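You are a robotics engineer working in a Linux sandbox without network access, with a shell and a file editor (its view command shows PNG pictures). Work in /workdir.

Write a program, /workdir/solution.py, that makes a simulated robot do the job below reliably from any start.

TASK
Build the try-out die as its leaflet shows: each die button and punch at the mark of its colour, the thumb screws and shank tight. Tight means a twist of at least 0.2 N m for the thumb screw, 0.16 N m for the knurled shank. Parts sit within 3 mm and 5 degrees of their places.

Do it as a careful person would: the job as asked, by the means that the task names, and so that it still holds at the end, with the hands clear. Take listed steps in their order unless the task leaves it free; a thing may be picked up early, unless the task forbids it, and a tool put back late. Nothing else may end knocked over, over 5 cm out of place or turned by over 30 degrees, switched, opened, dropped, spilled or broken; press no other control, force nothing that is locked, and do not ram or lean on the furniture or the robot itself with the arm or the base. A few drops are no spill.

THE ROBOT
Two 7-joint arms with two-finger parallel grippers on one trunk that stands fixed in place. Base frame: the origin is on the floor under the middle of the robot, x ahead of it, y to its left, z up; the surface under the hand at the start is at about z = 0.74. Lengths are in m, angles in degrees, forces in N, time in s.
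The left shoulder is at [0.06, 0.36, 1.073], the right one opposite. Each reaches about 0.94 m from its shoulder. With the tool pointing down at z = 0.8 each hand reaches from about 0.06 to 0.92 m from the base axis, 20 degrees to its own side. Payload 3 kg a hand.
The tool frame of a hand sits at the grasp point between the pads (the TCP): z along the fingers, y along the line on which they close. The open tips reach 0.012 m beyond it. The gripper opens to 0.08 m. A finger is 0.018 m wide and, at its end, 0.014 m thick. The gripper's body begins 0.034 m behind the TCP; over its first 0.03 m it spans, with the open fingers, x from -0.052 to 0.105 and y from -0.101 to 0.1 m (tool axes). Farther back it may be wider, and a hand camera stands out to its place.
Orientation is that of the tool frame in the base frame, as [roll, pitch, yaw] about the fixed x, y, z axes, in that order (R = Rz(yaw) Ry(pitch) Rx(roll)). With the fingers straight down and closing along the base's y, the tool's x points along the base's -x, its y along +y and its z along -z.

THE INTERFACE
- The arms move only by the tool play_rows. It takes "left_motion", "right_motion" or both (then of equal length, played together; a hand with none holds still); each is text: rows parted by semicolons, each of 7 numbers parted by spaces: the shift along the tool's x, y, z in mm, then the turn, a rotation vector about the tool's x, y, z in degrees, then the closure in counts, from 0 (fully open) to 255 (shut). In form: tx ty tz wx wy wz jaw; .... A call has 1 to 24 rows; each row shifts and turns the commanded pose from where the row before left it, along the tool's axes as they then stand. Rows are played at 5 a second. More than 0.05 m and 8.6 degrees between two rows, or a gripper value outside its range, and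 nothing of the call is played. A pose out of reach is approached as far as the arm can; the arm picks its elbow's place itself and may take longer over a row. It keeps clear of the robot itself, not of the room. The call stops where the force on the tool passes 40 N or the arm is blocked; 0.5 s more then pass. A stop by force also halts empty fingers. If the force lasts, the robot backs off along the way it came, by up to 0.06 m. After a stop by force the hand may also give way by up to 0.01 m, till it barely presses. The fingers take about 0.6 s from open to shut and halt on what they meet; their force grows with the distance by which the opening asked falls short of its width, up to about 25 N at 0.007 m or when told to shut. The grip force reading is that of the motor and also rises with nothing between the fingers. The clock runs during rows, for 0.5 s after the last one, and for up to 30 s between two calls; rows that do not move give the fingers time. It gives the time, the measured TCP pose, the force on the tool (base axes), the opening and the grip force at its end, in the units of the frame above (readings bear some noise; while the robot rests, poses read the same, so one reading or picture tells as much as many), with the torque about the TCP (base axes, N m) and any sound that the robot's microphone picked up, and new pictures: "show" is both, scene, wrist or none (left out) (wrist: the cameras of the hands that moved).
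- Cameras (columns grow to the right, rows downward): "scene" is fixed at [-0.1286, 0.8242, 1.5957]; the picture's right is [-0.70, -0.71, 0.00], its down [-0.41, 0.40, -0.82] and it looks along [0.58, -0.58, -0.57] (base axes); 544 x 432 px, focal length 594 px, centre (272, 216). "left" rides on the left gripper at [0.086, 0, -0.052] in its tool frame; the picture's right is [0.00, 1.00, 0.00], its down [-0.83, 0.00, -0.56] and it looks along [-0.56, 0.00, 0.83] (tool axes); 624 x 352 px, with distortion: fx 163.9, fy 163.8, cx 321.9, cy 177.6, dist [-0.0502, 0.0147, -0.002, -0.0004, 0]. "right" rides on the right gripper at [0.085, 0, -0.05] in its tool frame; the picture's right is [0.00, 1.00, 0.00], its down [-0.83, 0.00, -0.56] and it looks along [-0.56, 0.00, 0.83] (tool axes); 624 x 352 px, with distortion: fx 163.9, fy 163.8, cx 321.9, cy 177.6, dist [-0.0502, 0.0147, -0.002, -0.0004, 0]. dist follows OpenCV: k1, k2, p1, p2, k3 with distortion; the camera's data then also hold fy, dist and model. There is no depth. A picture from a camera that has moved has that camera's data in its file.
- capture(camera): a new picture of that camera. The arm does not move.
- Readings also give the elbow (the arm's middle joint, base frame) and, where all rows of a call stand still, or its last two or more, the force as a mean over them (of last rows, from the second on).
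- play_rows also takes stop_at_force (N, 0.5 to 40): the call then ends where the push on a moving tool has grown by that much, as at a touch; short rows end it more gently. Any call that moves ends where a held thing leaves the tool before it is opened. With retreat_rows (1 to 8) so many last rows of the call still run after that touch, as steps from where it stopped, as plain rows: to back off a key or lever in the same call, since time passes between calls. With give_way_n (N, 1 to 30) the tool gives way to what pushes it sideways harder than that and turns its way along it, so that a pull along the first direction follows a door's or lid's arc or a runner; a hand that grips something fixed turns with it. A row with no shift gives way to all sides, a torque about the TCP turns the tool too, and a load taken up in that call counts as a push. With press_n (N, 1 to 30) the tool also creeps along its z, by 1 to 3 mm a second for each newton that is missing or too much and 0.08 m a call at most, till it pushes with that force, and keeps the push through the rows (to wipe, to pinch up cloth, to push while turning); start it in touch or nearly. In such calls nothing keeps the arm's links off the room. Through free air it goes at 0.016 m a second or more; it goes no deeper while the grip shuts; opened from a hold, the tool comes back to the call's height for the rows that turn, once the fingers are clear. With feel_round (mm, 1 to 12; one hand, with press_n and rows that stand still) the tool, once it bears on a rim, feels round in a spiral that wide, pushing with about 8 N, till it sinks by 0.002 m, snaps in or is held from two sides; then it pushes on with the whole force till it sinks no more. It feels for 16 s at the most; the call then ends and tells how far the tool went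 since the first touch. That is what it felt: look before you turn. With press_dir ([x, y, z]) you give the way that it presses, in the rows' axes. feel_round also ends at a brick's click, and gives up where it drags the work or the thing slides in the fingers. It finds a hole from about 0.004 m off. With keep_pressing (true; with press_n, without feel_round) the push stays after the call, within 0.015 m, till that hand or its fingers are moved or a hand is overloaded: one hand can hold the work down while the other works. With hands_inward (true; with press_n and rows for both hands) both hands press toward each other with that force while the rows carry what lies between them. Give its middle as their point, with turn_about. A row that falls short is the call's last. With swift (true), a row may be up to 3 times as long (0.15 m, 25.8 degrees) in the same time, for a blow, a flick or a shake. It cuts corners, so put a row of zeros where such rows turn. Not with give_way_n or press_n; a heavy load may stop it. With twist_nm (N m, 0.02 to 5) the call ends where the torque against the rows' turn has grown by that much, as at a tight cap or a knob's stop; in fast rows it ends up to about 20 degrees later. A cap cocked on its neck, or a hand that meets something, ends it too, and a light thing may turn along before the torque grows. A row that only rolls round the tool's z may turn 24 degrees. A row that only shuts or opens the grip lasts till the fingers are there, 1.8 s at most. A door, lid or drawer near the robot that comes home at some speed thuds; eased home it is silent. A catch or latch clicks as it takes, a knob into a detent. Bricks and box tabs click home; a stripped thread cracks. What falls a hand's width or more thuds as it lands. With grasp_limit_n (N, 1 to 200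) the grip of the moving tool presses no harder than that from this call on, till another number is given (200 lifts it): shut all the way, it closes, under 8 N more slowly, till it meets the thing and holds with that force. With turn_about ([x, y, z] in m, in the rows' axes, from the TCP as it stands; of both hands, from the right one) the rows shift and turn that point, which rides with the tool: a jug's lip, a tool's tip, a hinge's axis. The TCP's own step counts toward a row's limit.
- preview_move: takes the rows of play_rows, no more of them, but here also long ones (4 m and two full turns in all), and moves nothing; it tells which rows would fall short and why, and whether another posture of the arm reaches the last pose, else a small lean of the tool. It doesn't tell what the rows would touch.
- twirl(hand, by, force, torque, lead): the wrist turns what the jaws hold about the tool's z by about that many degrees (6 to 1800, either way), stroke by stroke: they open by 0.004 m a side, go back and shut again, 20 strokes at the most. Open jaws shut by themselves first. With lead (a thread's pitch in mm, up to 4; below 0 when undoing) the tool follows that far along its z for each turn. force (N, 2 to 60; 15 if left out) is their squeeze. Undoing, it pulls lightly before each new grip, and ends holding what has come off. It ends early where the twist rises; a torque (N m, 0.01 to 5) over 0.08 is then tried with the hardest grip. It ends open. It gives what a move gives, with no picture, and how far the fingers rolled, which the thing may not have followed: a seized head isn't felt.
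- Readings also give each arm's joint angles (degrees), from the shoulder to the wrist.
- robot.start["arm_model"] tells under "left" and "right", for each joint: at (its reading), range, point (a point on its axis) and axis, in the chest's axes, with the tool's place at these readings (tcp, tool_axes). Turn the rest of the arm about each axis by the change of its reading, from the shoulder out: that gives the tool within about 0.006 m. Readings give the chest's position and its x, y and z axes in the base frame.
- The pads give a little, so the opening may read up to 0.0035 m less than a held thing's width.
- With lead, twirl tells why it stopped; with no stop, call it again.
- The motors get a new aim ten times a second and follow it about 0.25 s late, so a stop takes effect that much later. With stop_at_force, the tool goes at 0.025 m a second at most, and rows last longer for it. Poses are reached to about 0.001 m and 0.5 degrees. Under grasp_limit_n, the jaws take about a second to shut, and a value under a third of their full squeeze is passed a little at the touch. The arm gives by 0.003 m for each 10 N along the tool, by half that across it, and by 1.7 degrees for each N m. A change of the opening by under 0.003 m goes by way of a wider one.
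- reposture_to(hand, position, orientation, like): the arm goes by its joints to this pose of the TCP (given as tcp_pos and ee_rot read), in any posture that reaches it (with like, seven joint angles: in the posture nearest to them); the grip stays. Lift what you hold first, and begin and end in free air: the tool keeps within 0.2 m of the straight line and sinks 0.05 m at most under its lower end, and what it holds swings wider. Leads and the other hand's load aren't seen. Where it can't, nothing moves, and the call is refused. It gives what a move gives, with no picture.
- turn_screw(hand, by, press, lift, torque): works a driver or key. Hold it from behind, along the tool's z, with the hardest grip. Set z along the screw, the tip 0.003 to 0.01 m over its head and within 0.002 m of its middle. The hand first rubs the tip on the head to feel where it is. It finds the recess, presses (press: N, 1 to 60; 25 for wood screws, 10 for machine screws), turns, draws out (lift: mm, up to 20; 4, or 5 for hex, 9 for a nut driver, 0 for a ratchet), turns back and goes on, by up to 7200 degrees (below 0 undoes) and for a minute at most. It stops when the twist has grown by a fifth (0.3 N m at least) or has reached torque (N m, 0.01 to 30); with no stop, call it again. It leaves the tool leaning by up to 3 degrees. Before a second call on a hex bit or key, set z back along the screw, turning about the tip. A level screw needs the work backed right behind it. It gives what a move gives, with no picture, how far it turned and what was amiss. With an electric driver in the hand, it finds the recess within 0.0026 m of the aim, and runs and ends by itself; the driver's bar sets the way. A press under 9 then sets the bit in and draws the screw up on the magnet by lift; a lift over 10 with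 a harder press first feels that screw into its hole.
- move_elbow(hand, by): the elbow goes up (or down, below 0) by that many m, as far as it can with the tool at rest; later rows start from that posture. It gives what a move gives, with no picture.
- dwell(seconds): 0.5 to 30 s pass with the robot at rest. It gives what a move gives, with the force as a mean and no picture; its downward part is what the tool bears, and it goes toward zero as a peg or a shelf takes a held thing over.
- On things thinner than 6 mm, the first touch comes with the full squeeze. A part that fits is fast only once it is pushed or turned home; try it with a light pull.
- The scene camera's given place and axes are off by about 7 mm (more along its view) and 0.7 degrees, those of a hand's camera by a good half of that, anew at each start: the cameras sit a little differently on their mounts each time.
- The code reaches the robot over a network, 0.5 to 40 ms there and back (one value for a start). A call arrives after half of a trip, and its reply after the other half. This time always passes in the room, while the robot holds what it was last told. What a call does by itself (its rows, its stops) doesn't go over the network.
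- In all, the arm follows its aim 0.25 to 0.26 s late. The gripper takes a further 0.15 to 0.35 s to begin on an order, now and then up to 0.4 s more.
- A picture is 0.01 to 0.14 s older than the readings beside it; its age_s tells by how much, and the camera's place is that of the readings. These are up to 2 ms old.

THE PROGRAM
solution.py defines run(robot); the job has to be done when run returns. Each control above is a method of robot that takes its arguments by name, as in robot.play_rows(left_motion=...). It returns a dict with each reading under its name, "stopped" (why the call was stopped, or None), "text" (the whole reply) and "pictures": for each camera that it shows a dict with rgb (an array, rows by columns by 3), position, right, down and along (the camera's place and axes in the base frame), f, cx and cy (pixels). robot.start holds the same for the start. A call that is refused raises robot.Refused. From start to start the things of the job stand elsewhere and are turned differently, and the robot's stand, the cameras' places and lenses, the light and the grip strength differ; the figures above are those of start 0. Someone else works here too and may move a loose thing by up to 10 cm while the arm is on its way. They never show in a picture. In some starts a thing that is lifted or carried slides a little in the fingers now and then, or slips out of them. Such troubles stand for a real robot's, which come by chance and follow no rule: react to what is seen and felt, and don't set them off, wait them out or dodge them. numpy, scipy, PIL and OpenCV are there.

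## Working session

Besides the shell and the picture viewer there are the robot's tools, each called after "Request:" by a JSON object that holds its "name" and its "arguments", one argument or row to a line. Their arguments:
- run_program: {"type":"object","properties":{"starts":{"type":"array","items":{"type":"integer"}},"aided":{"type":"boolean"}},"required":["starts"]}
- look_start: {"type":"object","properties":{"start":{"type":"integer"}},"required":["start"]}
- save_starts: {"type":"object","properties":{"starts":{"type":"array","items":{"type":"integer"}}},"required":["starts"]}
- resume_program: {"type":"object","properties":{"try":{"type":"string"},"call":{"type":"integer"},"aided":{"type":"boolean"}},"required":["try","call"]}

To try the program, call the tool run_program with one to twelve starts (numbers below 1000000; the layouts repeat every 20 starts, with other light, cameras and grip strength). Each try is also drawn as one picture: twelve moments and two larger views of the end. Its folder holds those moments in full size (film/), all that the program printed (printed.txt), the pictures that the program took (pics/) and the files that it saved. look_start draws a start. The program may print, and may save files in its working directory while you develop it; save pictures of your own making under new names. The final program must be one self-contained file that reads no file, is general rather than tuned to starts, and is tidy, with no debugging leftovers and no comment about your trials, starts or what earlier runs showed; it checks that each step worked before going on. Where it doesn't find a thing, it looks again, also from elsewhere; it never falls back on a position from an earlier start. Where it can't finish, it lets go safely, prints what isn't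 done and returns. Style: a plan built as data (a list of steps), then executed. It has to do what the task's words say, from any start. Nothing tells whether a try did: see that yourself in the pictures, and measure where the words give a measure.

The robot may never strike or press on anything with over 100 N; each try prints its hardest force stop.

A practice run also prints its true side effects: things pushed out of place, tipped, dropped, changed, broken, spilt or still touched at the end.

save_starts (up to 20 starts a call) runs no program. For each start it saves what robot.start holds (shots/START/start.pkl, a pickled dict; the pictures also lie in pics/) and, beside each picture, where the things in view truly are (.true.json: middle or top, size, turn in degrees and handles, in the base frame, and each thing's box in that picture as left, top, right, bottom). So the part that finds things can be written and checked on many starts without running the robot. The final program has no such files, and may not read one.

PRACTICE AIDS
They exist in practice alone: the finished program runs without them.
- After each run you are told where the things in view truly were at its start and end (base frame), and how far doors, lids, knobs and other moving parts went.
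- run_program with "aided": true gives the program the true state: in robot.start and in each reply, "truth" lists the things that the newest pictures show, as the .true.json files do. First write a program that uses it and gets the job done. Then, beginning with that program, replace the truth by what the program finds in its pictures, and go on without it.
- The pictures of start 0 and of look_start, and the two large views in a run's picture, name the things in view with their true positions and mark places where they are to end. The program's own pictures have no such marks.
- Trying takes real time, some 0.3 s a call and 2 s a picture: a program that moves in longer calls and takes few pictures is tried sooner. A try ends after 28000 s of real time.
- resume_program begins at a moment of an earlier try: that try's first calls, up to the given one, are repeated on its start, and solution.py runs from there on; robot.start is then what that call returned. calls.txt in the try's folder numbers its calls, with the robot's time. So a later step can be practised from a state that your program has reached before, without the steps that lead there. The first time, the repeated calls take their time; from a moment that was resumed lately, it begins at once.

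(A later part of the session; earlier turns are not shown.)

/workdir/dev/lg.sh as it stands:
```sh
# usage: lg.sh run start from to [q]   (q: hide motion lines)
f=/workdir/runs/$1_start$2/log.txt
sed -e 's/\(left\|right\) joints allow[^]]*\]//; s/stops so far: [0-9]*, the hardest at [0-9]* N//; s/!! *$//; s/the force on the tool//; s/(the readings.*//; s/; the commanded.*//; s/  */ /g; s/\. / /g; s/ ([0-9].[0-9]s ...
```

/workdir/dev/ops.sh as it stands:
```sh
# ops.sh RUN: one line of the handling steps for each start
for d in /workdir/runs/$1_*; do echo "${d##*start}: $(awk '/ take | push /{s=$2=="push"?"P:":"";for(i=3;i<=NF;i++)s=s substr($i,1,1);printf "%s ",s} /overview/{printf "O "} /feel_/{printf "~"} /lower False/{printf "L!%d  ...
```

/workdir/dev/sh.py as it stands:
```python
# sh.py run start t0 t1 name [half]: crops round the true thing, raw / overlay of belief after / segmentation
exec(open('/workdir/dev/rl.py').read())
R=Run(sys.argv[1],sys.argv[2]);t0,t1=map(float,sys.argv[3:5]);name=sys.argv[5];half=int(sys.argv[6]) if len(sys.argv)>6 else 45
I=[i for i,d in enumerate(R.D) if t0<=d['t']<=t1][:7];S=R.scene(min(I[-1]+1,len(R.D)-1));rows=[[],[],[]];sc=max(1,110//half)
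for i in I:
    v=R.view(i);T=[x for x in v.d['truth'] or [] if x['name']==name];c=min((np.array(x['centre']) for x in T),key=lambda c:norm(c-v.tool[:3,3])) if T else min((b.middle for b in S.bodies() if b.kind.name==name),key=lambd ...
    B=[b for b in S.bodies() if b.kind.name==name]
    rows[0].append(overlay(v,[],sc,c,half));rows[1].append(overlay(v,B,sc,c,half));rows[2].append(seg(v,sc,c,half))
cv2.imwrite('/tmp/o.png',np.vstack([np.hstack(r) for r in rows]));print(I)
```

Request:
{"name": "run_program", "arguments": {
  "starts": [112,120,121,122,124,126,127,128,129,138,139,148],
  "aided": true
}}

```text
start 112: the simulator could not run this start; take another

start 120: the program ran to its end; ended at 2220 s after 922 calls; force stops 0; side effects: none; picture: runs/025_start120/film.png
truly, at the start (base frame, m): die shoe middle [0.613, -0.175, 0.792], turned 69.0 degrees; gold die button middle [0.528, 0.245, 0.75], turned -138.0 degrees; gold punch middle [0.773, 0.246, 0.769], turned -100.0 degrees; black die button middle [0.57, 0.338, 0.762], turned -105.0 degrees; black punch middle [0.779, 0.194, 0.769], turned -143.0 degrees; silver die button middle [0.572, 0.263, 0.762], turned -90.0 degrees; silver punch middle [0.747, 0.357, 0.782], turned -30.0 degrees; brass collar middle [0.643, 0.227, 0.76], turned -167.0 degrees; die spring middle [0.668, 0.006, 0.755], turned 134.0 degrees; brass collar middle [0.609, 0.351, 0.76], turned 70.0 degrees; die spring middle [0.768, 0.145, 0.755], turned 83.0 degrees; guide plate middle [0.757, -0.443, 0.767], turned -90.0 degrees; punch plate middle [0.613, -0.442, 0.768], turned -90.0 degrees; top plate middle [0.685, -0.443, 0.775], turned -90.0 degrees; thumb screw middle [0.631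, 0.148, 0.775], turned -90.0 degrees; thumb screw middle [0.671, 0.084, 0.761], turned -78.0 degrees
truly, at the end (base frame, m): die shoe middle [0.586, -0.054, 0.792], turned 89.0 degrees; gold punch middle [0.585, -0.079, 0.809], turned 56.0 degrees; black punch middle [0.586, -0.054, 0.809], turned -177.0 degrees; silver punch middle [0.587, -0.029, 0.809], turned 167.0 degrees; die spring middle [0.585, -0.131, 0.803], turned -109.0 degrees; brass collar middle [0.587, 0.022, 0.77], turned -150.0 degrees; die spring middle [0.588, 0.021, 0.803], turned -133.0 degrees; guide plate middle [0.586, -0.054, 0.783], turned 89.0 degrees; punch plate middle [0.586, -0.054, 0.824], turned -91.0 degrees; top plate middle [0.586, -0.054, 0.843], turned -91.0 degrees; thumb screw middle [0.587, -0.006, 0.843], turned -17.0 degrees; thumb screw middle [0.585, -0.102, 0.843], turned 54.0 degrees; knurled shank middle [0.586, -0.054, 0.866], turned 3.0 degrees
cpu 286 1 ['The die is built.']

start 121: the program ran to its end; ended at 2122 s after 860 calls; force stops 0; side effects: none; picture: runs/025_start121/film.png
truly, at the start (base frame, m): die shoe middle [0.625, -0.126, 0.792], turned -136.0 degrees; gold die button middle [0.583, 0.243, 0.762], turned -90.0 degrees; gold punch middle [0.778, 0.251, 0.769], turned -71.0 degrees; black die button middle [0.557, 0.329, 0.762], turned 150.0 degrees; black punch middle [0.73, 0.228, 0.783], turned -90.0 degrees; silver die button middle [0.542, 0.259, 0.75], turned 135.0 degrees; silver punch middle [0.771, 0.3, 0.769], turned 160.0 degrees; brass collar middle [0.766, 0.181, 0.752], turned 88.0 degrees; die spring middle [0.673, 0.071, 0.755], turned -73.0 degrees; brass collar middle [0.54, 0.156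, 0.748], turned 85.0 degrees; die spring middle [0.782, 0.363, 0.755], turned 53.0 degrees; guide plate middle [0.72, -0.44, 0.767], turned -85.0 degrees; punch plate middle [0.576, -0.453, 0.768], turned -85.0 degrees; top plate middle [0.824, -0.413, 0.753], turned 98.0 degrees; thumb screw middle [0.624, 0.052, 0.761], turned -150.0 degrees; thumb screw middle [0.696, 0.183, 0.773], turned -14.0 degrees
truly, at the end (base frame, m): die shoe middle [0.623, -0.094, 0.792], turned -123.0 degrees; gold die button middle [0.637, -0.073, 0.764], turned 152.0 degrees; gold punch middle [0.637, -0.074, 0.809], turned -179.0 degrees; black die button middle [0.624, -0.094, 0.764], turned 56.0 degrees; black punch middle [0.623, -0.095, 0.809], turned 161.0 degrees; silver die button middle [0.61, -0.115, 0.764], turned 158.0 degrees; silver punch middle [0.609, -0.116, 0.809], turned -138.0 degrees; brass collar middle [0.582, -0.159, 0.77], turned 102.0 degrees; die spring middle [0.665, -0.031, 0.803], turned 128.0 degrees; brass collar middle [0.665, -0.031, 0.77], turned 136.0 degrees; die spring middle [0.582, -0.158, 0.803], turned -111.0 degrees; guide plate middle [0.623, -0.095, 0.783], turned -123.0 degrees; punch plate middle [0.623, -0.095, 0.824], turned -123.0 degrees; top plate middle [0.623, -0.095, 0.843], turned 57.0 degrees; thumb screw middle [0.597, -0.135, 0.843], turned -89.0 degrees; thumb screw middle [0.649, -0.055, 0.843], turned 106.0 degrees
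cpu 287 1 ['The die is built.']

start 122: the program ran to its end; ended at 2135 s after 852 calls; force stops 0; side effects: ds cover is still touched; picture: runs/025_start122/film.png
truly, at the start (base frame, m): die shoe middle [0.658, -0.281, 0.792], turned -101.0 degrees; gold die button middle [0.525, 0.166, 0.748], turned -92.0 degrees; gold punch middle [0.798, 0.161, 0.769], turned 85.0 degrees; black die button middle [0.578, 0.264, 0.762], turned -78.0 degrees; black punch middle [0.806, 0.093, 0.769], turned 97.0 degrees; silver die button middle [0.613, 0.199, 0.762], turned -174.0 degrees; silver punch middle [0.771, 0.239, 0.769], turned -85.0 degrees; brass collar middle [0.544, -0.188, 0.748], turned 153.0 degrees; die spring middle [0.631, 0.117, 0.767], turned -25.0 degrees; brass collar middle [0.533, 0.246, 0.748], turned -42.0 degrees; die spring middle [0.657, -0.005, 0.755], turned 100.0 degrees; guide plate middle [0.765, -0.537, 0.767], turned -91.0 degrees; punch plate middle [0.621, -0.535, 0.768], turned -91.0 degrees; top plate middle [0.693, -0.536, 0.775], turned -91.0 degrees; thumb screw middle [0.641, -0.052, 0.761], turned -131.0 degrees; thumb screw middle [0.725, 0.072, 0.773], turned 50.0 degrees
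truly, at the end (base frame, m): die shoe middle [0.653, -0.217, 0.792], turned -89.0 degrees; gold punch middle [0.653, -0.192, 0.809], turned 33.0 degrees; black punch middle [0.653, -0.217, 0.809], turned 93.0 degrees; silver punch middle [0.653, -0.242, 0.809], turned -155.0 degrees; brass collar middle [0.652, -0.141, 0.77], turned 122.0 degrees; die spring middle [0.653, -0.293, 0.803], turned -134.0 degrees; die spring middle [0.652, -0.141, 0.803], turned 179.0 degrees; guide plate middle [0.653, -0.217, 0.783], turned -89.0 degrees; punch plate middle [0.653, -0.217, 0.824], turned -89.0 degrees; top plate middle [0.655, -0.21, 0.855], turned -89.0 degrees; thumb screw middle [0.641, -0.052, 0.761], turned -131.0 degrees; thumb screw middle [0.725, 0.072, 0.773], turned 50.0 degrees; knurled shank middle [0.678, 0.106, 0.772], turned -133.0 degrees; try-out die leaflet middle [0.835, -0.207, 0.873], turned -90.0 degrees; plate board middle [0.693, -0.536, 0.751], turned -91.0 degrees; punch board middle [0.649, 0.147, 0.772], turned -92.0 degrees
cpu 257 5 ['fit the top plate: the top plate does not go in', "CRASH n(T)>2 and T[-1]==T[-2]==T[-3]) or _S['t']>3500: raise"]

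start 124: the program ran to its end; ended at 2017 s after 837 calls; force stops 0; side effects: none; picture: runs/025_start124/film.png
truly, at the start (base frame, m): die shoe middle [0.601, -0.172, 0.792], turned 91.0 degrees; gold die button middle [0.528, 0.191, 0.75], turned -30.0 degrees; gold punch middle [0.782, 0.278, 0.769], turned -111.0 degrees; black die button middle [0.544, 0.334, 0.75], turned -139.0 degrees; black punch middle [0.77, 0.235, 0.769], turned -38.0 degrees; silver die button middle [0.611, 0.288, 0.762], turned 170.0 degrees; silver punch middle [0.715, 0.39, 0.769], turned 87.0 degrees; brass collar middle [0.785, 0.382, 0.748], turned 148.0 degrees; die spring middle [0.812, 0.195, 0.755], turned -73.0 degrees; brass collar middle [0.686, -0.001, 0.748], turned -133.0 degrees; die spring middle [0.599, 0.047, 0.755], turned -26.0 degrees; guide plate middle [0.727, -0.438, 0.767], turned -90.0 degrees; punch plate middle [0.583, -0.438, 0.768], turned -90.0 degrees; top plate middle [0.655, -0.438, 0.775], turned -90.0 degrees; thumb screw middle [0.65, 0.103, 0.761], turned 106.0 degrees; thumb screw middle [0.683, 0.17, 0.773], turned 180.0 degrees
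truly, at the end (base frame, m): die shoe middle [0.599, -0.101, 0.792], turned 91.0 degrees; gold die button middle [0.598, -0.126, 0.764], turned 46.0 degrees; gold punch middle [0.599, -0.126, 0.809], turned 38.0 degrees; black die button middle [0.599, -0.101, 0.764], turned -79.0 degrees; black punch middle [0.598, -0.101, 0.809], turned -147.0 degrees; silver die button middle [0.598, -0.075, 0.764], turned 48.0 degrees; silver punch middle [0.598, -0.076, 0.809], turned -91.0 degrees; brass collar middle [0.598, -0.024, 0.77], turned 153.0 degrees; die spring middle [0.598, -0.025, 0.803], turned 147.0 degrees; brass collar middle [0.6, -0.177, 0.77], turned 21.0 degrees; die spring middle [0.6, -0.177, 0.803], turned 67.0 degrees; guide plate middle [0.598, -0.101, 0.783], turned 91.0 degrees; punch plate middle [0.598, -0.101, 0.824], turned -89.0 degrees; top plate middle [0.598, -0.101, 0.843], turned -89.0 degrees; thumb screw middle [0.599, -0.149, 0.843], turned 167.0 degrees; thumb screw middle [0.598, -0.053, 0.843], turned -137.0 degrees
cpu 219 1 ['The die is built.']

start 126: the simulator could not run this start; take another

start 127: the program did not end by itself; ended at 81 s after 56 calls; force stops 0; side effects: none; picture: runs/025_start127/film.png
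truly, at the start (base frame, m): die shoe middle [0.614, -0.179, 0.792], turned -61.0 degrees; gold die button middle [0.54, 0.243, 0.75], turned -75.0 degrees; gold punch middle [0.73, 0.278, 0.783], turned -90.0 degrees; black die button middle [0.599, 0.347, 0.762], turned 0.0 degrees; black punch middle [0.748, 0.204, 0.783], turned 50.0 degrees; silver die button middle [0.53, 0.297, 0.75], turned 81.0 degrees; silver punch middle [0.776, 0.359, 0.769], turned -146.0 degrees; brass collar middle [0.66, 0.39, 0.748], turned 129.0 degrees; die spring middle [0.815, 0.356, 0.755], turned -75.0 degrees; brass collar middle [0.778, 0.274, 0.748], turned 140.0 degrees; die spring middle [0.555, 0.38, 0.755], turned -163.0 degrees; guide plate middle [0.717, -0.443, 0.767], turned -93.0 degrees; punch plate middle [0.574, -0.436, 0.768], turned -93.0 degrees; top plate middle [0.646, -0.439, 0.775], turned -93.0 degrees; thumb screw middle [0.622, 0.1, 0.761], turned -44.0 degrees; thumb screw middle [0.699, 0.095, 0.761], turned 176.0 degrees
truly, at the end (base frame, m): die shoe middle [0.614, -0.179, 0.792], turned -61.0 degrees; gold die button middle [0.54, 0.243, 0.75], turned -75.0 degrees; gold punch middle [0.73, 0.278, 0.783], turned -90.0 degrees; black die button middle [0.599, 0.347, 0.762], turned 0.0 degrees; black punch middle [0.748, 0.204, 0.783], turned 50.0 degrees; silver die button middle [0.53, 0.297, 0.75], turned 81.0 degrees; silver punch middle [0.776, 0.359, 0.769], turned -146.0 degrees; brass collar middle [0.66, 0.39, 0.748], turned 129.0 degrees; die spring middle [0.815, 0.356, 0.755], turned -75.0 degrees; brass collar middle [0.778, 0.274, 0.748], turned 140.0 degrees; die spring middle [0.555, 0.38, 0.755], turned -163.0 degrees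; guide plate middle [0.717, -0.443, 0.767], turned -93.0 degrees; punch plate middle [0.574, -0.436, 0.768], turned -93.0 degrees; top plate middle [0.646, -0.439, 0.775], turned -93.0 degrees; thumb screw middle [0.622, 0.1, 0.761], turned -44.0 degrees; thumb screw middle [0.699, 0.095, 0.761], turned 176.0 degrees

start 128: the simulator could not run this start; take another

start 129: the simulator could not run this start; take another

start 138: the simulator could not run this start; take another

start 139: the program did not end by itself; ended at 87 s after 57 calls; force stops 0; side effects: none; picture: runs/025_start139/film.png
truly, at the start (base frame, m): die shoe middle [0.599, -0.183, 0.792], turned -78.0 degrees; gold die button middle [0.523, 0.127, 0.75], turned -10.0 degrees; gold punch middle [0.762, 0.145, 0.769], turned -6.0 degrees; black die button middle [0.583, 0.233, 0.762], turned -90.0 degrees; black punch middle [0.712, 0.084, 0.781], turned -93.0 degrees; silver die button middle [0.534, 0.174, 0.75], turned -131.0 degrees; silver punch middle [0.697, 0.233, 0.781], turned -102.0 degrees; brass collar middle [0.567, 0.134, 0.76], turned -7.0 degrees; die spring middle [0.554, 0.293, 0.755], turned 33.0 degrees; brass collar middle [0.527, 0.216, 0.748], turned -58.0 degrees; die spring middle [0.786, 0.19, 0.755], turned 52.0 degrees; guide plate middle [0.727, -0.538, 0.767], turned -90.0 degrees; punch plate middle [0.612, -0.357, 0.746], turned -175.0 degrees; top plate middle [0.6, -0.54, 0.765], turned 3.0 degrees; thumb screw middle [0.606, 0.044, 0.773], turned -48.0 degrees; thumb screw middle [0.658, -0.04, 0.761], turned -149.0 degrees
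truly, at the end (base frame, m): die shoe middle [0.599, -0.183, 0.792], turned -78.0 degrees; gold die button middle [0.523, 0.127, 0.75], turned -10.0 degrees; gold punch middle [0.762, 0.145, 0.769], turned -6.0 degrees; black punch middle [0.712, 0.084, 0.781], turned -93.0 degrees; brass collar middle [0.567, 0.134, 0.76], turned -7.0 degrees; guide plate middle [0.727, -0.538, 0.767], turned -90.0 degrees; punch plate middle [0.612, -0.357, 0.746], turned -175.0 degrees; top plate middle [0.6, -0.54, 0.765], turned 3.0 degrees; thumb screw middle [0.606, 0.044, 0.773], turned -48.0 degrees; thumb screw middle [0.658, -0.04, 0.761], turned -149.0 degrees; knurled shank middle [0.659, 0.093, 0.772], turned 24.0 degrees; plate board middle [0.655, -0.538, 0.751], turned -90.0 degrees; spares carton middle [0.878, -0.355, 1.185], turned -90.0 degrees; try-out die leaflet middle [0.835, -0.207, 0.873], turned -90.0 degrees; spares carton middle [0.874, -0.296, 1.185], turned -92.0 degrees; spares carton middle [0.882, -0.237, 1.185], turned -87.0 degrees

start 148: the simulator could not run this start; take another
```

```bash
cd /workdir; export OMP_NUM_THREADS=1; sh dev/ops.sh 025 | cut -c1-300;  grep -n "STEP fit the top\|PRINT" runs/025_start122/log.txt; T=$(grep "STEP fit the top" runs/025_start122/log.txt | awk '{print int($1)}'); sh dev/lg.sh 025 122 $T $((T+125)) | cut -c1-260 | grep -v "view\|play_ . 1 stop" | head -60
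```

```text
112: O 
120: O gdb bdb sdb bc bc gp ds ds pp gp O bp sp tp ts ts ks tthac2 OK 2220
121: O gdb bdb sdb bc P:bc bc bc gp ds ds pp gp bp sp tp ts ts ks tthac2 OK 2122
122: O gdb bdb sdb bc bc gp ds ds pp gp bp sp tp T!1300 tp ~~~L!1446 ~~~L!1511 ~~~L!1577 T!1578 tp ~~~L!1724 ~~~L!1788 ~~~L!1854 T!1855 tp ~~~L!2001 ~~~L!2068 ~~~L!2133 T!2134 
124: O gdb bdb sdb bc bc gp ds ds pp gp bp sp tp ts ts ks tthac2 OK 2016
126: O 
127: O 
128: O 
129: O 
138: O 
139: O 
148: O 
700:1248.0  STEP fit the top plate cpu 206
730:1300.3  PRINT fit the top plate: the top plate slipped
827:1578.0  PRINT fit the top plate: the top plate does not go in
923:1855.0  PRINT fit the top plate: the top plate does not go in
1023:2134.5  PRINT fit the top plate: the top plate does not go in
1248.0 find_die die shoe [ 652.8 -217.1 740 ] y-89.4 t0.0 err [-0.2 -0.1 -0.5] trueT 0
1248.0 went_down True silver punch [ 653.2 -241.9 779.5] y-59.1 t0.0 err [ 0.2 0.1 -0 ] trueT 0
1248.0 STEP fit the top plate cpu 206
1259.4  play_ r 10 [ 712.4 -528.7 853.7] F [-0.1, 0.2, 0.2] w 80.0 [-40 42 29 97 -25 48 -15.]
1263.4  play_ r 6 [ 731.4 -474.5 833.3] F [-0.1, -1.4, 0.3] w 80.0 [-30 43 24 95 -22 46 18.]
1269.4  play_ r 16 [ 763.7 -605.8 835.9] F [0.4, 0.7, -0.1] w 80.0 [-25 52 8 75 -8 53 74.]
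1270.6 lock_on top plate 0.34
1270.6 plan_transfer top plate [ 692.6 -535.8 761.8] y88.8 t0.0 err [-0.4 0.2 -0.2] trueT 0 right cost 0.7 lean 0 hold [-0 0 14.] y180.0 t180.0 out [ 0 0 30.]
1270.6 take top plate
1277.5  play_ r 1 [ 763.5 -606 835.8] F [-0.1, -0.5, -1.1] w 54.1 [-25 52 8 75 -8 53 74.]
1283.2  play_ r 24 [ 692.2 -535.8 828.4] F [0.0, -0.4, -0.1] w 54.1 [-51 47 40 100 -39 48 -81.]
1284.3  play_ r 2 [ 692.2 -535.8 806.4] F [-0.8, -0.8, 0.1] w 54.1 [-50 49 38 100 -40 46 -80.]
1285.9  move_ r 1 by=0.030259889494878678 [ 692 -535.9 806.1] F [-0.7, -0.8, -0.6] w 54.1
1290.2  play_ r 9 stop_=8 [ 692.4 -535.3 774.9] F [0.2, 0.0, -0.6] w 54.1
1292.5  play_ r 1 [ 692.7 -536.2 776 ] F [-0.5, 0.8, -0.3] w 39.9 [-31 45 16 100 -19 37 -93.]
1295.2  play_ r 10 [ 693.8 -535.6 805.6] F [0.2, 0.1, -2.6] w 39.9 [-32 42 17 101 -18 40 -93.]
1296.4 check_load top plate [ 693.8 -535.2 791.4] y88.9 t0.2 err [-0.2 -0.2 0.4] trueT 1 hold [-0.4 0 14.2] y180.0 t180.0
1296.4 put top plate
1300.3  play_ r 24 [ 680.3 -533.4 883.1] F [0.6, 0.7, 0.6] w 0.0 [-34 32 20 105 -15 46 -95.] !! stopped in row 9 (right hand): the held thing left the tool
1300.3 PRINT fit the top plate: the top plate slipped
1300.3 recover
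1300.3 let_go
1302.7  play_ r 1 [ 680.3 -533.8 882.3] F [0.0, 0.6, 0.7] w 10.1 [-34 32 20 105 -15 46 -95.]
1305.5  play_ r 7 [ 680.2 -533 922.2] F [0.2, 0.1, 0.4] w 10.1 [-35 28 21 105 -13 50 -96.]
1307.3  play_ r 1 [ 680.2 -533 922.1] F [0.3, 0.5, 0.5] w 80.0 [-35 28 21 105 -13 50 -96.]
1311.2  play_ r 15 [ 652.9 -147 887.8] F [0.5, -0.8, 0.4] w 80.0 [ -5 30 26 109 -19 46 -58.]
1314.7  play_ r 5 [ 582.6 -197.9 888.8] F [-0.5, 0.1, 0.1] w 80.0 [-12 18 29 128 -14 37 -63.]
1316.0 find_die die shoe [ 652.6 -216.9 740 ] y-89.6 t0.0 err [-0.4 0.1 -0.5] trueT 0
1330.6  play_ r 12 [ 681.6 -462.7 840 ] F [0.2, 0.2, -0.7] w 80.0 [-29 34 20 109 -17 40 -89.]
1334.4  play_ r 6 [ 748.9 -491.4 844.6] F [-1.6, -0.4, 0.2] w 80.0 [ -40 52 31 83 -0 57 -107.]
1335.6  move_ r 1 by=0.015176499895502849 [ 749.2 -490.2 844.2] F [-0.3, -0.3, -0.5] w 80.0
1339.5  play_ r 7 [ 603.3 -511.7 845.5] F [0.1, 0.2, 0.6] w 80.0 [ -42 31 22 112 11 54 -133.]
1346.0  play_ r 6 [ 606 -444.6 833 ] F [0.7, -0.6, 0.1] w 80.0 [-20 24 10 127 -8 30 -94.]
1349.7  play_ r 6 [ 605.8 -544.8 836 ] F [-1.0, 0.9, 0.0] w 80.0 [ -28 26 9 122 -7 32 -104.]
1353.9  play_ r 6 [ 544.9 -477.5 833.2] F [0.3, 0.3, 0.6] w 80.0 [-22 17 8 137 -5 26 -85.]
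1355.1 plan_transfer top plate [ 607.3 -515.3 762 ] y66.2 t0.0 err [ 0.3 -0.3 10 ] trueT 180 right cost 0.7 lean 0 hold [-0 0 14.] y180.0 t180.0 out [ 0 0 30.]
1355.1 take top plate
1359.6  play_ r 1 [ 545 -477.6 833.2] F [-0.2, -0.8, -0.5] w 53.9 [-22 17 8 137 -5 26 -85.]
1361.4  play_ r 5 [ 607.2 -515.3 806.3] F [0.0, 0.5, 1.3] w 53.9 [-21 29 5 122 -5 29 -79.]
1365.8  play_ r 9 stop_=8 [ 606.7 -516.3 776.6] F [0.2, -0.6, 1.2] w 53.9
1368.5  play_ r 1 [ 607.2 -515.8 775.6] F [0.1, 0.8, -0.3] w 39.9 [-20 33 4 121 -5 26 -78.]
1371.2  play_ r 10 [ 607.4 -513.8 805.5] F [0.5, 0.2, -1.9] w 39.9 [-21 29 5 123 -5 28 -79.]
1372.4 check_load top plate [ 607.7 -513.1 791.8] y66.2 t0.5 err [-0.4 -0.2 9.8] trueT 179 hold [-0.6 0 13.6] y180.0 t180.0
1372.4 put top plate
```

```bash
cd /workdir; export OMP_NUM_THREADS=1; cat dev/slips.py; grep -h "slipped" runs/0*/log.txt | grep PRINT | sed 's/.*: the //' | sort | uniq -c | sort -rn; ls -d runs/0*/log.txt | wc -l; for f in $(grep -l "plate slipped" runs/0*/log.txt); do echo $f; grep -B1 "PRINT.*plate slipped" $f | cut -c1-120; awk '/PRINT.*plate slipped/{f=1} f&&/(plan_transfer|holds)/{print substr($0,1,150);f=0}' $f; done
```

```text
exec(open('/workdir/dev/rl.py').read())
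import re
for f in sorted(glob.glob('runs/0[12][0-9]_*/log.txt')):
    r,n=f.split('/')[1].split('_start');L=open(f).read().split('\n');I=[i for i,l in enumerate(L) if 'PRINT' in l and 'slipped' in l]
    if not I or int(r)<int(sys.argv[1]): continue
    R=Run(r,n)
    for i in I:
        t=float(L[i].split()[0]);name=re.search(': the (.*) slipped',L[i])[1];m=next(l for l in L[i::-1] if 'play_' in l);p=np.array(re.search(r'\[(.*?)\]',m)[1].split(),float)
        bef=[d for d in R.D if d['t']<t][-1];aft=[d for d in R.D if d['t']>t]
        B=[x for x in bef['truth'] or [] if x['name']==name];b=min(B,key=lambda x:norm(np.array(x['centre'])-bef['tool'][:3,3])) if B else None
        A=[x for d in aft[:8] for x in d['truth'] or [] if x['name']==name and all(x['centre']!=y['centre'] for y in B if y is not b)]
        a=A[0] if A else None
        print(r,n,t,name,'at',p,'from',b and (b['centre'],b['tilt']),'to',a and ((np.array(a['centre'])*1000-p).round(),a['tilt'],'tool',((np.array(a['centre'])*1000-p)@bef['tool'][:3,:3]).round()[:2]))
      4 top plate slipped out of the fingers
      4 guide plate slipped out of the fingers
      4 die spring slipped
      3 thumb screw slipped out of the fingers
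      3 thumb screw slipped
      2 top plate slipped
      2 punch plate slipped
      2 gold die button slipped out of the fingers
      2 brass collar slipped out of the fingers
      1 silver punch slipped
      1 silver die button slipped out of the fingers
      1 punch plate slipped out of the fingers
      1 guide plate slipped
      1 gold punch slipped
      1 die spring slipped out of the fingers
      1 black punch slipped
      1 black die button slipped out of the fingers
      1 black die button slipped
78
runs/015_start32/log.txt
 779.5    . play_ r 20 [ 763.2 -440.7  808.2] F [-0.3, -0.1, -0.5] w 0.0 [-12.  48.   9.  88. -23.  46. -83.] !! stopped
 779.5  PRINT fit the guide plate: the guide plate slipped out of the fingers
--
 820.5    . play_ r 20 [ 763.4 -441.5  823.6] F [-0.7, -0.1, -0.1] w 0.0 [-19.  47.  16.  87. -15.  48. -92.] !! stopped
 820.5  PRINT fit the guide plate: the guide plate slipped out of the fingers
 796.4  holds False guide plate [ 762.8 -441.   762.2] y-86.5 t0.0 err [-0.2  0.   0.2] trueT 0 off [ 177.6 -349.2  -15.8] (0.0s)
 837.2  holds False guide plate [ 764.  -440.7  762. ] y-86.0 t0.0 err [-0.   0.3  0. ] trueT 0 off [ 178.7 -349.   -16. ] (0.0s)
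runs/018_start33/log.txt
1347.3    . play_ r 10 [ 664.5 -389.2  806.4] F [-0.5, 0.4, 0.3] w 0.1 [-28.  36.  25. 113. -25.  36. -74.] !! stopped i
1347.3  PRINT fit the top plate: the top plate slipped out of the fingers
--
1387.4    . play_ r 10 [ 667.7 -389.   802.9] F [0.0, 1.0, 1.1] w 0.0 [  4.  34.  -6. 114.   7.  33.  84.] !! stopped in
1387.4  PRINT fit the top plate: the top plate slipped out of the fingers
--
1436.8    . play_ r 24 [ 660.9 -296.1  870. ] F [-1.0, 0.0, 0.1] w 0.1 [ -23.   28.   25.  117.   30.   38. -109.] !! he
1436.8  PRINT fit the top plate: the top plate slipped out of the fingers
1371.8  holds False top plate [ 668.7 -389.3  761.9] y88.3 t0.0 err [-0.3 -0.3 -0.1] trueT 0 off [  40.8 -381.1  -68.1] (0.0s)
1417.0  holds False top plate [ 671.3 -390.   762. ] y88.1 t0.0 err [ 0.3 -0.  -0. ] trueT 0 off [  43.2 -382.   -68. ] (0.0s)
1470.4  holds False top plate [ 669.9 -360.2  762.2] y77.3 t0.0 err [-0.1 -0.2  0.2] trueT 0 off [  42.  -351.8  -67.8] (0.0s)
runs/019_start54/log.txt
 571.2    . play_ r 24 [ 728.7 -437.8  886.2] F [0.4, -0.3, 0.7] w 0.0 [ -1.  34.  -4.  99. -10.  47. -85.] !! stopped i
 571.2  PRINT fit the guide plate: the guide plate slipped out of the fingers
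--
 651.9    . play_ r 21 [ 678.1 -257.   780.6] F [-0.1, -0.8, 0.0] w 0.4 [ 23.  40. -13. 108.  15.  33.  -0.] !! stopped 
 651.9  PRINT fit the guide plate: the top plate slipped out of the fingers
--
 696.2    . play_ r 10 [ 705.2 -442.2  799.1] F [0.2, 0.1, 0.2] w 0.0 [  4.  40. -10. 104.  -6.  36. -90.] !! stopped in
 696.2  PRINT fit the guide plate: the guide plate slipped out of the fingers
--
1047.2    . play_ r 24 [ 595.4 -562.   841.8] F [0.2, 0.3, 1.1] w 0.1 [ -11.   25.   -9.  123.    7.   33. -116.] !! sto
1047.2  PRINT fit the punch plate: the punch plate slipped out of the fingers
 599.5  holds False guide plate [ 704.3 -441.4  761.9] y-88.9 t0.0 err [ 0.3 -0.4 -0.1] trueT 0 off [ 114.1 -344.5  -16.1] (0.0s)
 676.9  holds False guide plate [ 704.2 -441.3  762.1] y-88.9 t0.0 err [ 0.2 -0.3  0.1] trueT 0 off [ 113.9 -344.5  -15.9] (0.0s)
 720.8  holds False guide plate [ 708.1 -443.   762.1] y-89.2 t0.0 err [0.1 0.  0.1] trueT 0 off [ 117.9 -346.1  -15.9] (0.0s)
1086.6  holds False punch plate [ 550.1 -562.1  747.5] y100.6 t3.0 err [-3.2  0.7 -0.5] trueT 26 off [ -40.5 -465.3  -70.5] (0.0s)
runs/023_start101/log.txt
 719.0    . play_ r 10 [ 719.9 -438.7  801.1] F [0.7, -1.1, -0.5] w 0.1 [-11.  41.   6. 101. -22.  37. -84.]
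 719.0  PRINT fit the guide plate: the guide plate slipped
 745.2  holds False guide plate [ 721.1 -440.4  762.5] y-86.2 t1.0 err [-0.  -0.4  0.5] trueT 0 off [  98.5 -343.5  -15.5] (0.0s)
runs/023_start109/log.txt
 950.3    . play_ r 10 [ 606.4 -391.5  800.3] F [-0.8, -0.3, -0.1] w 0.2 [-21.  28.  16. 127. -17.  27. -82.] !! stopped
 950.3  PRINT fit the punch plate: the punch plate slipped
 975.0  holds False punch plate [ 605.5 -392.3  762.2] y90.4 t0.0 err [-0.5 -0.3  0.2] trueT 0 off [   6.2 -330.8  -55.8] (0.0s)
runs/024_start111/log.txt
 879.2    . play_ r 24 [ 652.5 -373.9  852.8] F [0.0, 0.1, -0.4] w 0.0 [ -2.  26.   3. 118. -26.  38. -80.] !! stopped i
 879.2  PRINT fit the punch plate: the punch plate slipped
 902.0  holds False punch plate [ 657.5 -376.7  747.5] y100.7 t4.6 err [ 0.5 -0.2  0.5] trueT 4 off [  65.1 -264.   -70.5] (0.0s)
runs/024_start125/log.txt
1273.9    . play_ r 24 [ 656.1 -440.3  872.3] F [0.2, -0.1, 0.0] w 0.0 [-32.  28.  25. 115. -17.  41. -90.] !! stopped i
1273.9  PRINT fit the top plate: the top plate slipped
1297.8  holds False top plate [ 641.7 -431.8  762.2] y78.7 t0.0 err [-0.3  0.2  0.2] trueT 0 off [  36.  -311.9  -67.8] (0.0s)
runs/025_start122/log.txt
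1300.3    . play_ r 24 [ 680.3 -533.4  883.1] F [0.6, 0.7, 0.6] w 0.0 [-34.  32.  20. 105. -15.  46. -95.] !! stopped in
1300.3  PRINT fit the top plate: the top plate slipped
1355.1  holds False top plate [ 607.3 -515.3  762. ] y66.2 t0.0 err [ 0.3 -0.3 10. ] trueT 180 off [ -45.4 -298.6  -68. ] (0.0s)
```

```bash
cd /workdir; export OMP_NUM_THREADS=1; python dev/sh.py 025 122 1330 1373 "top plate" 110; cat /tmp/train_g.txt | tail -2
```

```text
[137, 138, 139, 140, 141, 142, 143]
32961 0.226 rec 98 99 97 96 83 93 95 99 98 98 96 prec 99 98 100 99 94 94 100 86 92 81 59 | rec 97 99 98 98 86 92 99 100 93 95 91 prec 99 98 100 94 97 90 85 85 61 63 40
43705 0.209 rec 98 99 98 96 88 94 99 98 98 99 95 prec 100 98 99 99 96 87 99 93 92 77 72 | rec 96 99 98 98 91 94 100 98 95 96 90 prec 100 97 99 96 86 88 83 86 67 38 44
```

View /tmp/o.png

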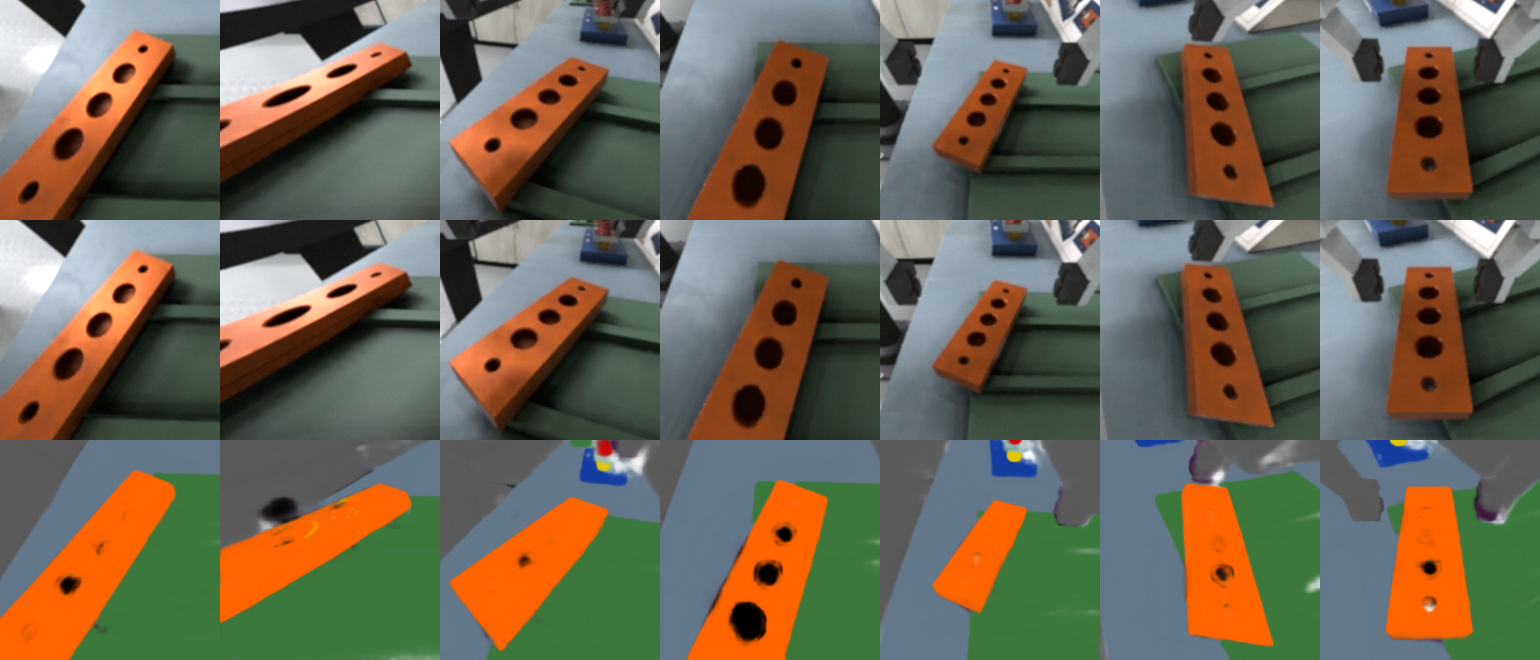

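```bash
cd /workdir; cat src/10_geometry.py; cat dev/p2.py | head -60; cat /tmp/train_g.txt | tail -1
```

```text
import base64
import collections
import contextlib
import dataclasses
import functools
import itertools
import re
import zlib

import cv2
import numpy as np
from scipy import ndimage, sparse
from scipy.spatial import KDTree
from scipy.spatial.transform import Rotation

MM = 0.001
UP = np.array([0.0, 0.0, 1.0])


# ------------------------------------------------------------------ geometry

def frame(position=(0, 0, 0), axes=None):
    """A pose as a 4 x 4 matrix."""
    pose = np.eye(4)
    pose[:3, 3] = position
    if axes is not None:
        pose[:3, :3] = axes
    return pose


def turn(axis, degrees):
    """A pose that only turns, about "x", "y" or "z"."""
    i, j = {"x": (1, 2), "y": (2, 0), "z": (0, 1)}[axis]
    cos, sin = np.cos(np.radians(degrees)), np.sin(np.radians(degrees))
    pose = np.eye(4)
    pose[i, i], pose[i, j], pose[j, i], pose[j, j] = cos, -sin, sin, cos
    return pose


def inverse(pose):
    return np.linalg.inv(pose)


def apply(pose, points):
    """The points as the pose carries them; with a stack of poses, one set of points for each."""
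    shift = pose[:3, 3] if pose.ndim == 2 else pose[:, None, :3, 3]
    return np.asarray(points) @ np.swapaxes(pose[..., :3, :3], -1, -2) + shift


def shifted(pose, by):
    """The pose, or stack of poses, moved by one shift or each by its own."""
    pose = np.array(pose)
    pose[..., :3, 3] += by
    return pose


def nudged(pose, step):
    """The pose shifted by step[:3] and turned in place by step[3:], both in base axes."""
    return frame(pose[:3, 3] + step[:3], cv2.Rodrigues(np.asarray(step[3:], float))[0] @ pose[:3, :3])


def step_between(start, end):
    """The step for which nudged(start, step) is end."""
    rotation = Rotation.from_matrix(end[:3, :3] @ start[:3, :3].T)
    return np.r_[end[:3, 3] - start[:3, 3], rotation.as_rotvec()]


def mismatch(a, b):
    """How far apart two poses are, in metres; a degree counts as a millimetre."""
    step = step_between(a, b)
    return max(norm(step[:3]), np.degrees(norm(step[3:])) * MM)


def along_lines(knots, metres, degrees):
    """Poses on the straight lines from knot to knot, at most so far apart, and closer at both ends."""
    steps = [step_between(a, b) for a, b in zip(knots, knots[1:])]
    marks = np.cumsum([0] + [max(norm(step[:3]) / metres, np.degrees(norm(step[3:])) / degrees, 1e-6) for step in steps])
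    strides = np.ones(int(np.ceil(marks[-1])))
    if len(strides) > 1:
        strides = np.r_[0.4, strides[1:], 0.6, 0.2]
    stops = np.interp(np.cumsum(strides) / strides.sum() * marks[-1], marks, range(len(knots)))[:-1]
    return np.array([nudged(knots[int(at)], steps[int(at)] * (at % 1)) for at in stops] + [knots[-1]])


def norm(vectors):
    return np.sqrt(np.sum(np.square(vectors), axis=-1))


def unit(vectors):
    return vectors / np.maximum(norm(vectors), 1e-12)[..., None]


def heading(vector):
    return np.degrees(np.arctan2(vector[1], vector[0]))


def angle_between(a, b):
    return np.degrees(np.arccos(np.clip(unit(a) @ unit(b), -1, 1)))


def wrapped(degrees, period=360):
    return (degrees + period / 2) % period - period / 2


def spread(low, high, spacing):
    """The middles of the equal pieces, each about `spacing` long, into which a span is cut."""
    count = max(1, round((high - low) / spacing))
    return low + (np.arange(count) + 0.5) / count * (high - low)


def lattice(xs, ys, zs):
    return np.stack(np.meshgrid(xs, ys, zs, indexing="ij"), -1)


def line_samples(a, b, spacing):
    """Points inside a segment, each with its direction."""
    along = np.subtract(b, a)
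    return [(*(a + unit(along) * run), *unit(along)) for run in spread(0, norm(along), spacing)]


def circle_samples(x, y, z, radius):
    """Points on a level circle, each with its tangent."""
    a = np.arange(20) * np.pi / 10
    return np.c_[x + radius * np.cos(a), y + radius * np.sin(a), z + 0 * a, -np.sin(a), np.cos(a), 0 * a]


def box_distance(gaps):
    """The signed distance of a point that is this far outside each of a few crossed slabs."""
    return np.sqrt(sum(np.maximum(gap, 0) ** 2 for gap in gaps)) + np.minimum(functools.reduce(np.maximum, gaps), 0)


class Shape:
    """A rigid body of boxes and upright cylinders, with upright holes and flat marks. Given in mm.

    boxes and marks: (x0, x1, y0, y1, z0, z1); rounds and holes: (x, y, z0, z1, radius).
    """

    def __init__(self, boxes=(), rounds=(), holes=(), marks=(), spacing=3.0):
        self.boxes, self.marks = np.reshape(boxes, (-1, 3, 2)) * MM, np.reshape(marks, (-1, 3, 2)) * MM
        self.rounds, self.holes = np.reshape(rounds, (-1, 5)) * MM, np.reshape(holes, (-1, 5)) * MM
        self.spacing = spacing * MM
        edges = [circle_samples(x, y, z, r) for x, y, z0, z1, r in (*self.rounds, *self.holes) for z in (z0, z1)]
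        for box in (*self.boxes, *self.marks):
            for a, b in itertools.combinations(sorted(set(itertools.product(*box))), 2):
                if np.count_nonzero(np.subtract(a, b)) == 1:
                    edges.append(line_samples(a, b, self.spacing))
        self.edges = np.vstack(edges)
        corners = [corner for box in self.boxes for corner in itertools.product(*box)]
        self.hull = np.vstack([self.edges[:, :3], np.reshape(corners, (-1, 3))])
        self.low, self.high = self.hull.min(0), self.hull.max(0)
        self.middle, self.size = (self.low + self.high) / 2, self.high - self.low
        self.reach = norm(self.hull - self.middle).max()

    def skin(self):
        """Points spread evenly over the outside, the normal at each, and whether it lies over a bore."""
        samples = []
        for box, axis, side in itertools.product(self.boxes, range(3), range(2)):
            spans = [[box[k, side]] if k == axis else spread(*box[k], self.spacing) for k in range(3)]
            samples += [(*point, *np.eye(3)[axis] * (2 * side - 1)) for point in itertools.product(*spans)]
        for x, y, z0, z1, radius in self.rounds:
            rings = [(radius, z, 1, 0) for z in spread(z0, z1, self.spacing)]
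            rings += [(r, z, 0, up) for r in spread(0, radius, self.spacing) for z, up in ((z0, -1), (z1, 1))]
            samples += [(x + r * np.cos(a), y + r * np.sin(a), z, out * np.cos(a), out * np.sin(a), up)
                        for r, z, out, up in rings for a in spread(0, 2 * np.pi, self.spacing / r) + z / MM]
        points, normals = np.hsplit(np.array(samples), 2)
        outside = self.distance(points + normals * MM / 10) > 0
        return points[outside], normals[outside], self.distance(points[outside]) > MM / 10

    def hit(self, eye, rays, grow=0.0):
        """At which multiple of each ray from the eye the body is first met (inf: never). Holes count as filled."""
        rays = np.ascontiguousarray(rays.T) + 1e-12

        def slab(axis, low, high):
            a, b = (low - grow - eye[axis]) / rays[axis], (high + grow - eye[axis]) / rays[axis]
            return np.minimum(a, b), np.maximum(a, b)

        def tube(x, y, radius):
            off, flat = eye[:2] - (x, y), rays[0] ** 2 + rays[1] ** 2
            nearest = -(off @ rays[:2]) / flat
            half = np.sqrt(np.maximum(nearest ** 2 - (off @ off - (radius + grow) ** 2) / flat, 0))
            return nearest - half, nearest + half

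        first = np.full(rays.shape[1], np.inf)
        for spans in itertools.chain(([slab(axis, *box[axis]) for axis in range(3)] for box in self.boxes),
                                     ([tube(x, y, r), slab(2, z0, z1)] for x, y, z0, z1, r in self.rounds)):
            enter = functools.reduce(np.maximum, [span[0] for span in spans])
            leave = functools.reduce(np.minimum, [span[1] for span in spans])
            first = np.where((enter < leave) & (leave > 0), np.minimum(first, enter), first)
        return first

    def distance(self, points, limit=np.inf):
        """The distance of each point from the body, below 0 inside, up to a limit."""
        points = np.ascontiguousarray(np.moveaxis(points, -1, 0))
        low, high = points.reshape(3, -1).min(1) - limit, points.reshape(3, -1).max(1) + limit

        def from_rounds(rounds):
            for x, y, z0, z1, r in rounds:
                if low[0] < x + r and x - r < high[0] and low[1] < y + r and y - r < high[1] and low[2] < z1:
                    yield box_distance([np.hypot(points[0] - x, points[1] - y) - r,
                                        np.maximum(z0 - points[2], points[2] - z1)])

        boxes = [box_distance([np.maximum(a - along, along - b) for along, (a, b) in zip(points, box)])
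                 for box in self.boxes[np.all((self.boxes[..., 1] > low) & (self.boxes[..., 0] < high), 1)]]
        nearest = functools.reduce(np.minimum, [*boxes, *from_rounds(self.rounds)], np.full(points.shape[1:], limit))
        for hole in from_rounds(self.holes + np.array([0, 0, -MM, 3 * MM, 0])):
            nearest = np.maximum(nearest, -hole)
        return nearest

    def outline(self, eye):
        """The edge points, with tangents, that an eye at this place can see."""
        samples = [self.edges]
        for x, y, z0, z1, radius in self.rounds:
            off = eye[:2] - (x, y)
            if norm(off) > 1.5 * radius:
                for side in (-1, 1):
                    a = np.arctan2(off[1], off[0]) + side * np.arccos(radius / norm(off))
                    foot = (x + radius * np.cos(a), y + radius * np.sin(a))
                    samples.append(line_samples((*foot, z0), (*foot, z1), self.spacing))
        samples = np.vstack(samples)
        return samples[self.hit(eye, samples[:, :3] - eye, -0.05 * MM) > 1]


class Body:
    """A kind of thing at a pose in the base frame."""

    def __init__(self, kind, pose, movable=False):
        self.kind, self.shape, self.pose = kind, kind.shape, pose
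        self.movable = movable  # plans may count on its being put aside first

    @property
    def middle(self):
        return apply(self.pose, self.shape.middle)

    @property
    def sight(self):
        """The point to look at."""
        return self.middle + UP * max(self.hull[:, 2].max() - self.middle[2] - 4 * MM, 0)

    @property
    def hull(self):
        return apply(self.pose, self.shape.hull)

    @property
    def tilt(self):
        return angle_between(self.pose[:3, 2], UP)

    def hit(self, eye, rays, grow=0.0):
        """How far each ray of length 1 runs from the eye to the body (inf: it misses)."""
        first = np.full(len(rays), np.inf, np.float32)
        to_middle = (self.middle - eye).astype(rays.dtype)
        near = to_middle @ to_middle - (rays @ to_middle) ** 2 < (self.shape.reach + 2 * grow) ** 2
        if near.any():
            first[near] = self.shape.hit(apply(inverse(self.pose), eye), rays[near] @ self.pose[:3, :3], grow)
        return first

    def distance(self, points, limit=np.inf):
        return self.shape.distance(apply(inverse(self.pose), points), limit)

    def gaps(self, shape, poses, limit):
        """How far a shape stays from this body at each of these poses, up to a limit."""
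        to_here = inverse(self.pose) @ poses
        to_there, gaps = inverse(to_here), np.full(len(poses), limit)
        middles = apply(to_here, [shape.middle])[:, 0]
        near = self.shape.distance(middles) < shape.reach + limit
        near &= shape.distance(apply(to_there, [self.shape.middle])[:, 0]) < self.shape.reach + limit
        if near.any():
            close = np.all((self.shape.hull > middles[near].min(0) - shape.reach - limit)
                           & (self.shape.hull < middles[near].max(0) + shape.reach + limit), 1)
            if close.any():
                gaps[near] = shape.distance(apply(to_there[near], self.shape.hull[close]), limit).min(1)
            back = self.shape.distance(apply(to_here[near], shape.hull), limit).min(1)
            gaps[near] = np.minimum(gaps[near], back)
        return gaps

    def outline(self, eye):
        samples = self.shape.outline(apply(inverse(self.pose), eye))
        return apply(self.pose, samples[:, :3]), samples[:, 3:] @ self.pose[:3, :3].T


def move_together(bodies, pose):
    """Gives the first body that pose; the others ride along with it."""
    motion = pose @ inverse(bodies[0].pose)
    for body in bodies:
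        body.pose = motion @ body.pose
# kinematic dry run of the plan; N or N:seed (one part dropped at random)
exec(open('/workdir/dev/p1.py').read().split("\nif __name__")[0])
recognise=lambda rgb:(None,None)
Scene.find_die=lambda *a:None
Scene.went_down=lambda *a:True
class Dry(Job):
    def __init__(s,arms,S): s.arms,s.scene,s.fitted,s.o=arms,S,{},[]
    def inspect(s,kind,near): return min((p for p in s.scene.loose if p.kind is kind),key=lambda p:norm(p.middle-near)),[]
    def look_at(s,*a): return []
    def take(s,part,views,T): s.T,s.part,s.tilt=T,part,part.tilt;s.scene.loose.remove(part)
    def put(s,arm,place):
        T=s.T;c,g,f=plan_release(arm,T.hold,T.width,T.target,s.scene.bodies());goal=T.target.poses[g];seat=isinstance(place,Seat)
        arm.pose=shifted(T.grasp,T.way_out[-1]);arm.joints=arm.linkage.solve([arm.pose])[0][0];arm.width=T.width;arm.opening=0;arm.load=Body(s.part.kind,T.hold);bad=''
        try: route(arm,shifted(goal,UP*(T.target.slide+.015))@inverse(T.hold),s.scene)
        except Trouble: bad=' NOROUTE'
        if T.cost>7 or not seat or bad: s.o.append(f"{short(s.part.kind)}{' T%.0f'%s.tilt*int(s.tilt>5)} {arm.name[0]}{T.cost:.0f} w{T.width/MM:.0f} L{lean(T.grasp):.0f}/{lean(goal@inverse(T.hold)):.0f}"+(f' f{f/MM:.0f}' if seat else f' >{(goal[:3,3]/MM).round().astype(int)} T{angle_between(goal[:3,2],UP):.0f}')+bad)
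        s.scene.loose.append(Body(s.part.kind,goal))
    def push(s,part,T):
        st,sh=T.grasp,T.way_out[0];s.o.append(f'PUSH {short(part.kind)} {(sh[:2]/MM).round()} L{lean(st):.0f}');part.pose=shifted(part.pose,sh-unit(sh)*.004)
if __name__=='__main__':
 for n in map(int,sys.argv[1:]):
    arms,S,o=dragged(n);J=Dry(arms,S);T0=time.process_time()
    for seat in SEATS+[SHANK_SEAT]:
        try: J.fit(seat)
        except Trouble as e:
            J.o.append('FAIL '+str(e));pickle.dump([[(b.kind.name,b.pose) for b in g] for g in (S.die,S.loose)],open(f'/tmp/fail{n}.pkl','wb'));p=J.inspect(seat.kind,seat.pose(S)[:3,3])[0];S.loose.remove(p);S.die.append(Body(seat.kind,seat.pose(S)))
    print(n,len(o),(S.die[0].pose[:2,3]/MM).round(),'%.0fs'%(time.process_time()-T0),' | '.join(J.o),flush=True)
43705 0.209 rec 98 99 98 96 88 94 99 98 98 99 95 prec 100 98 99 99 96 87 99 93 92 77 72 | rec 96 99 98 98 91 94 100 98 95 96 90 prec 100 97 99 96 86 88 83 86 67 38 44
```

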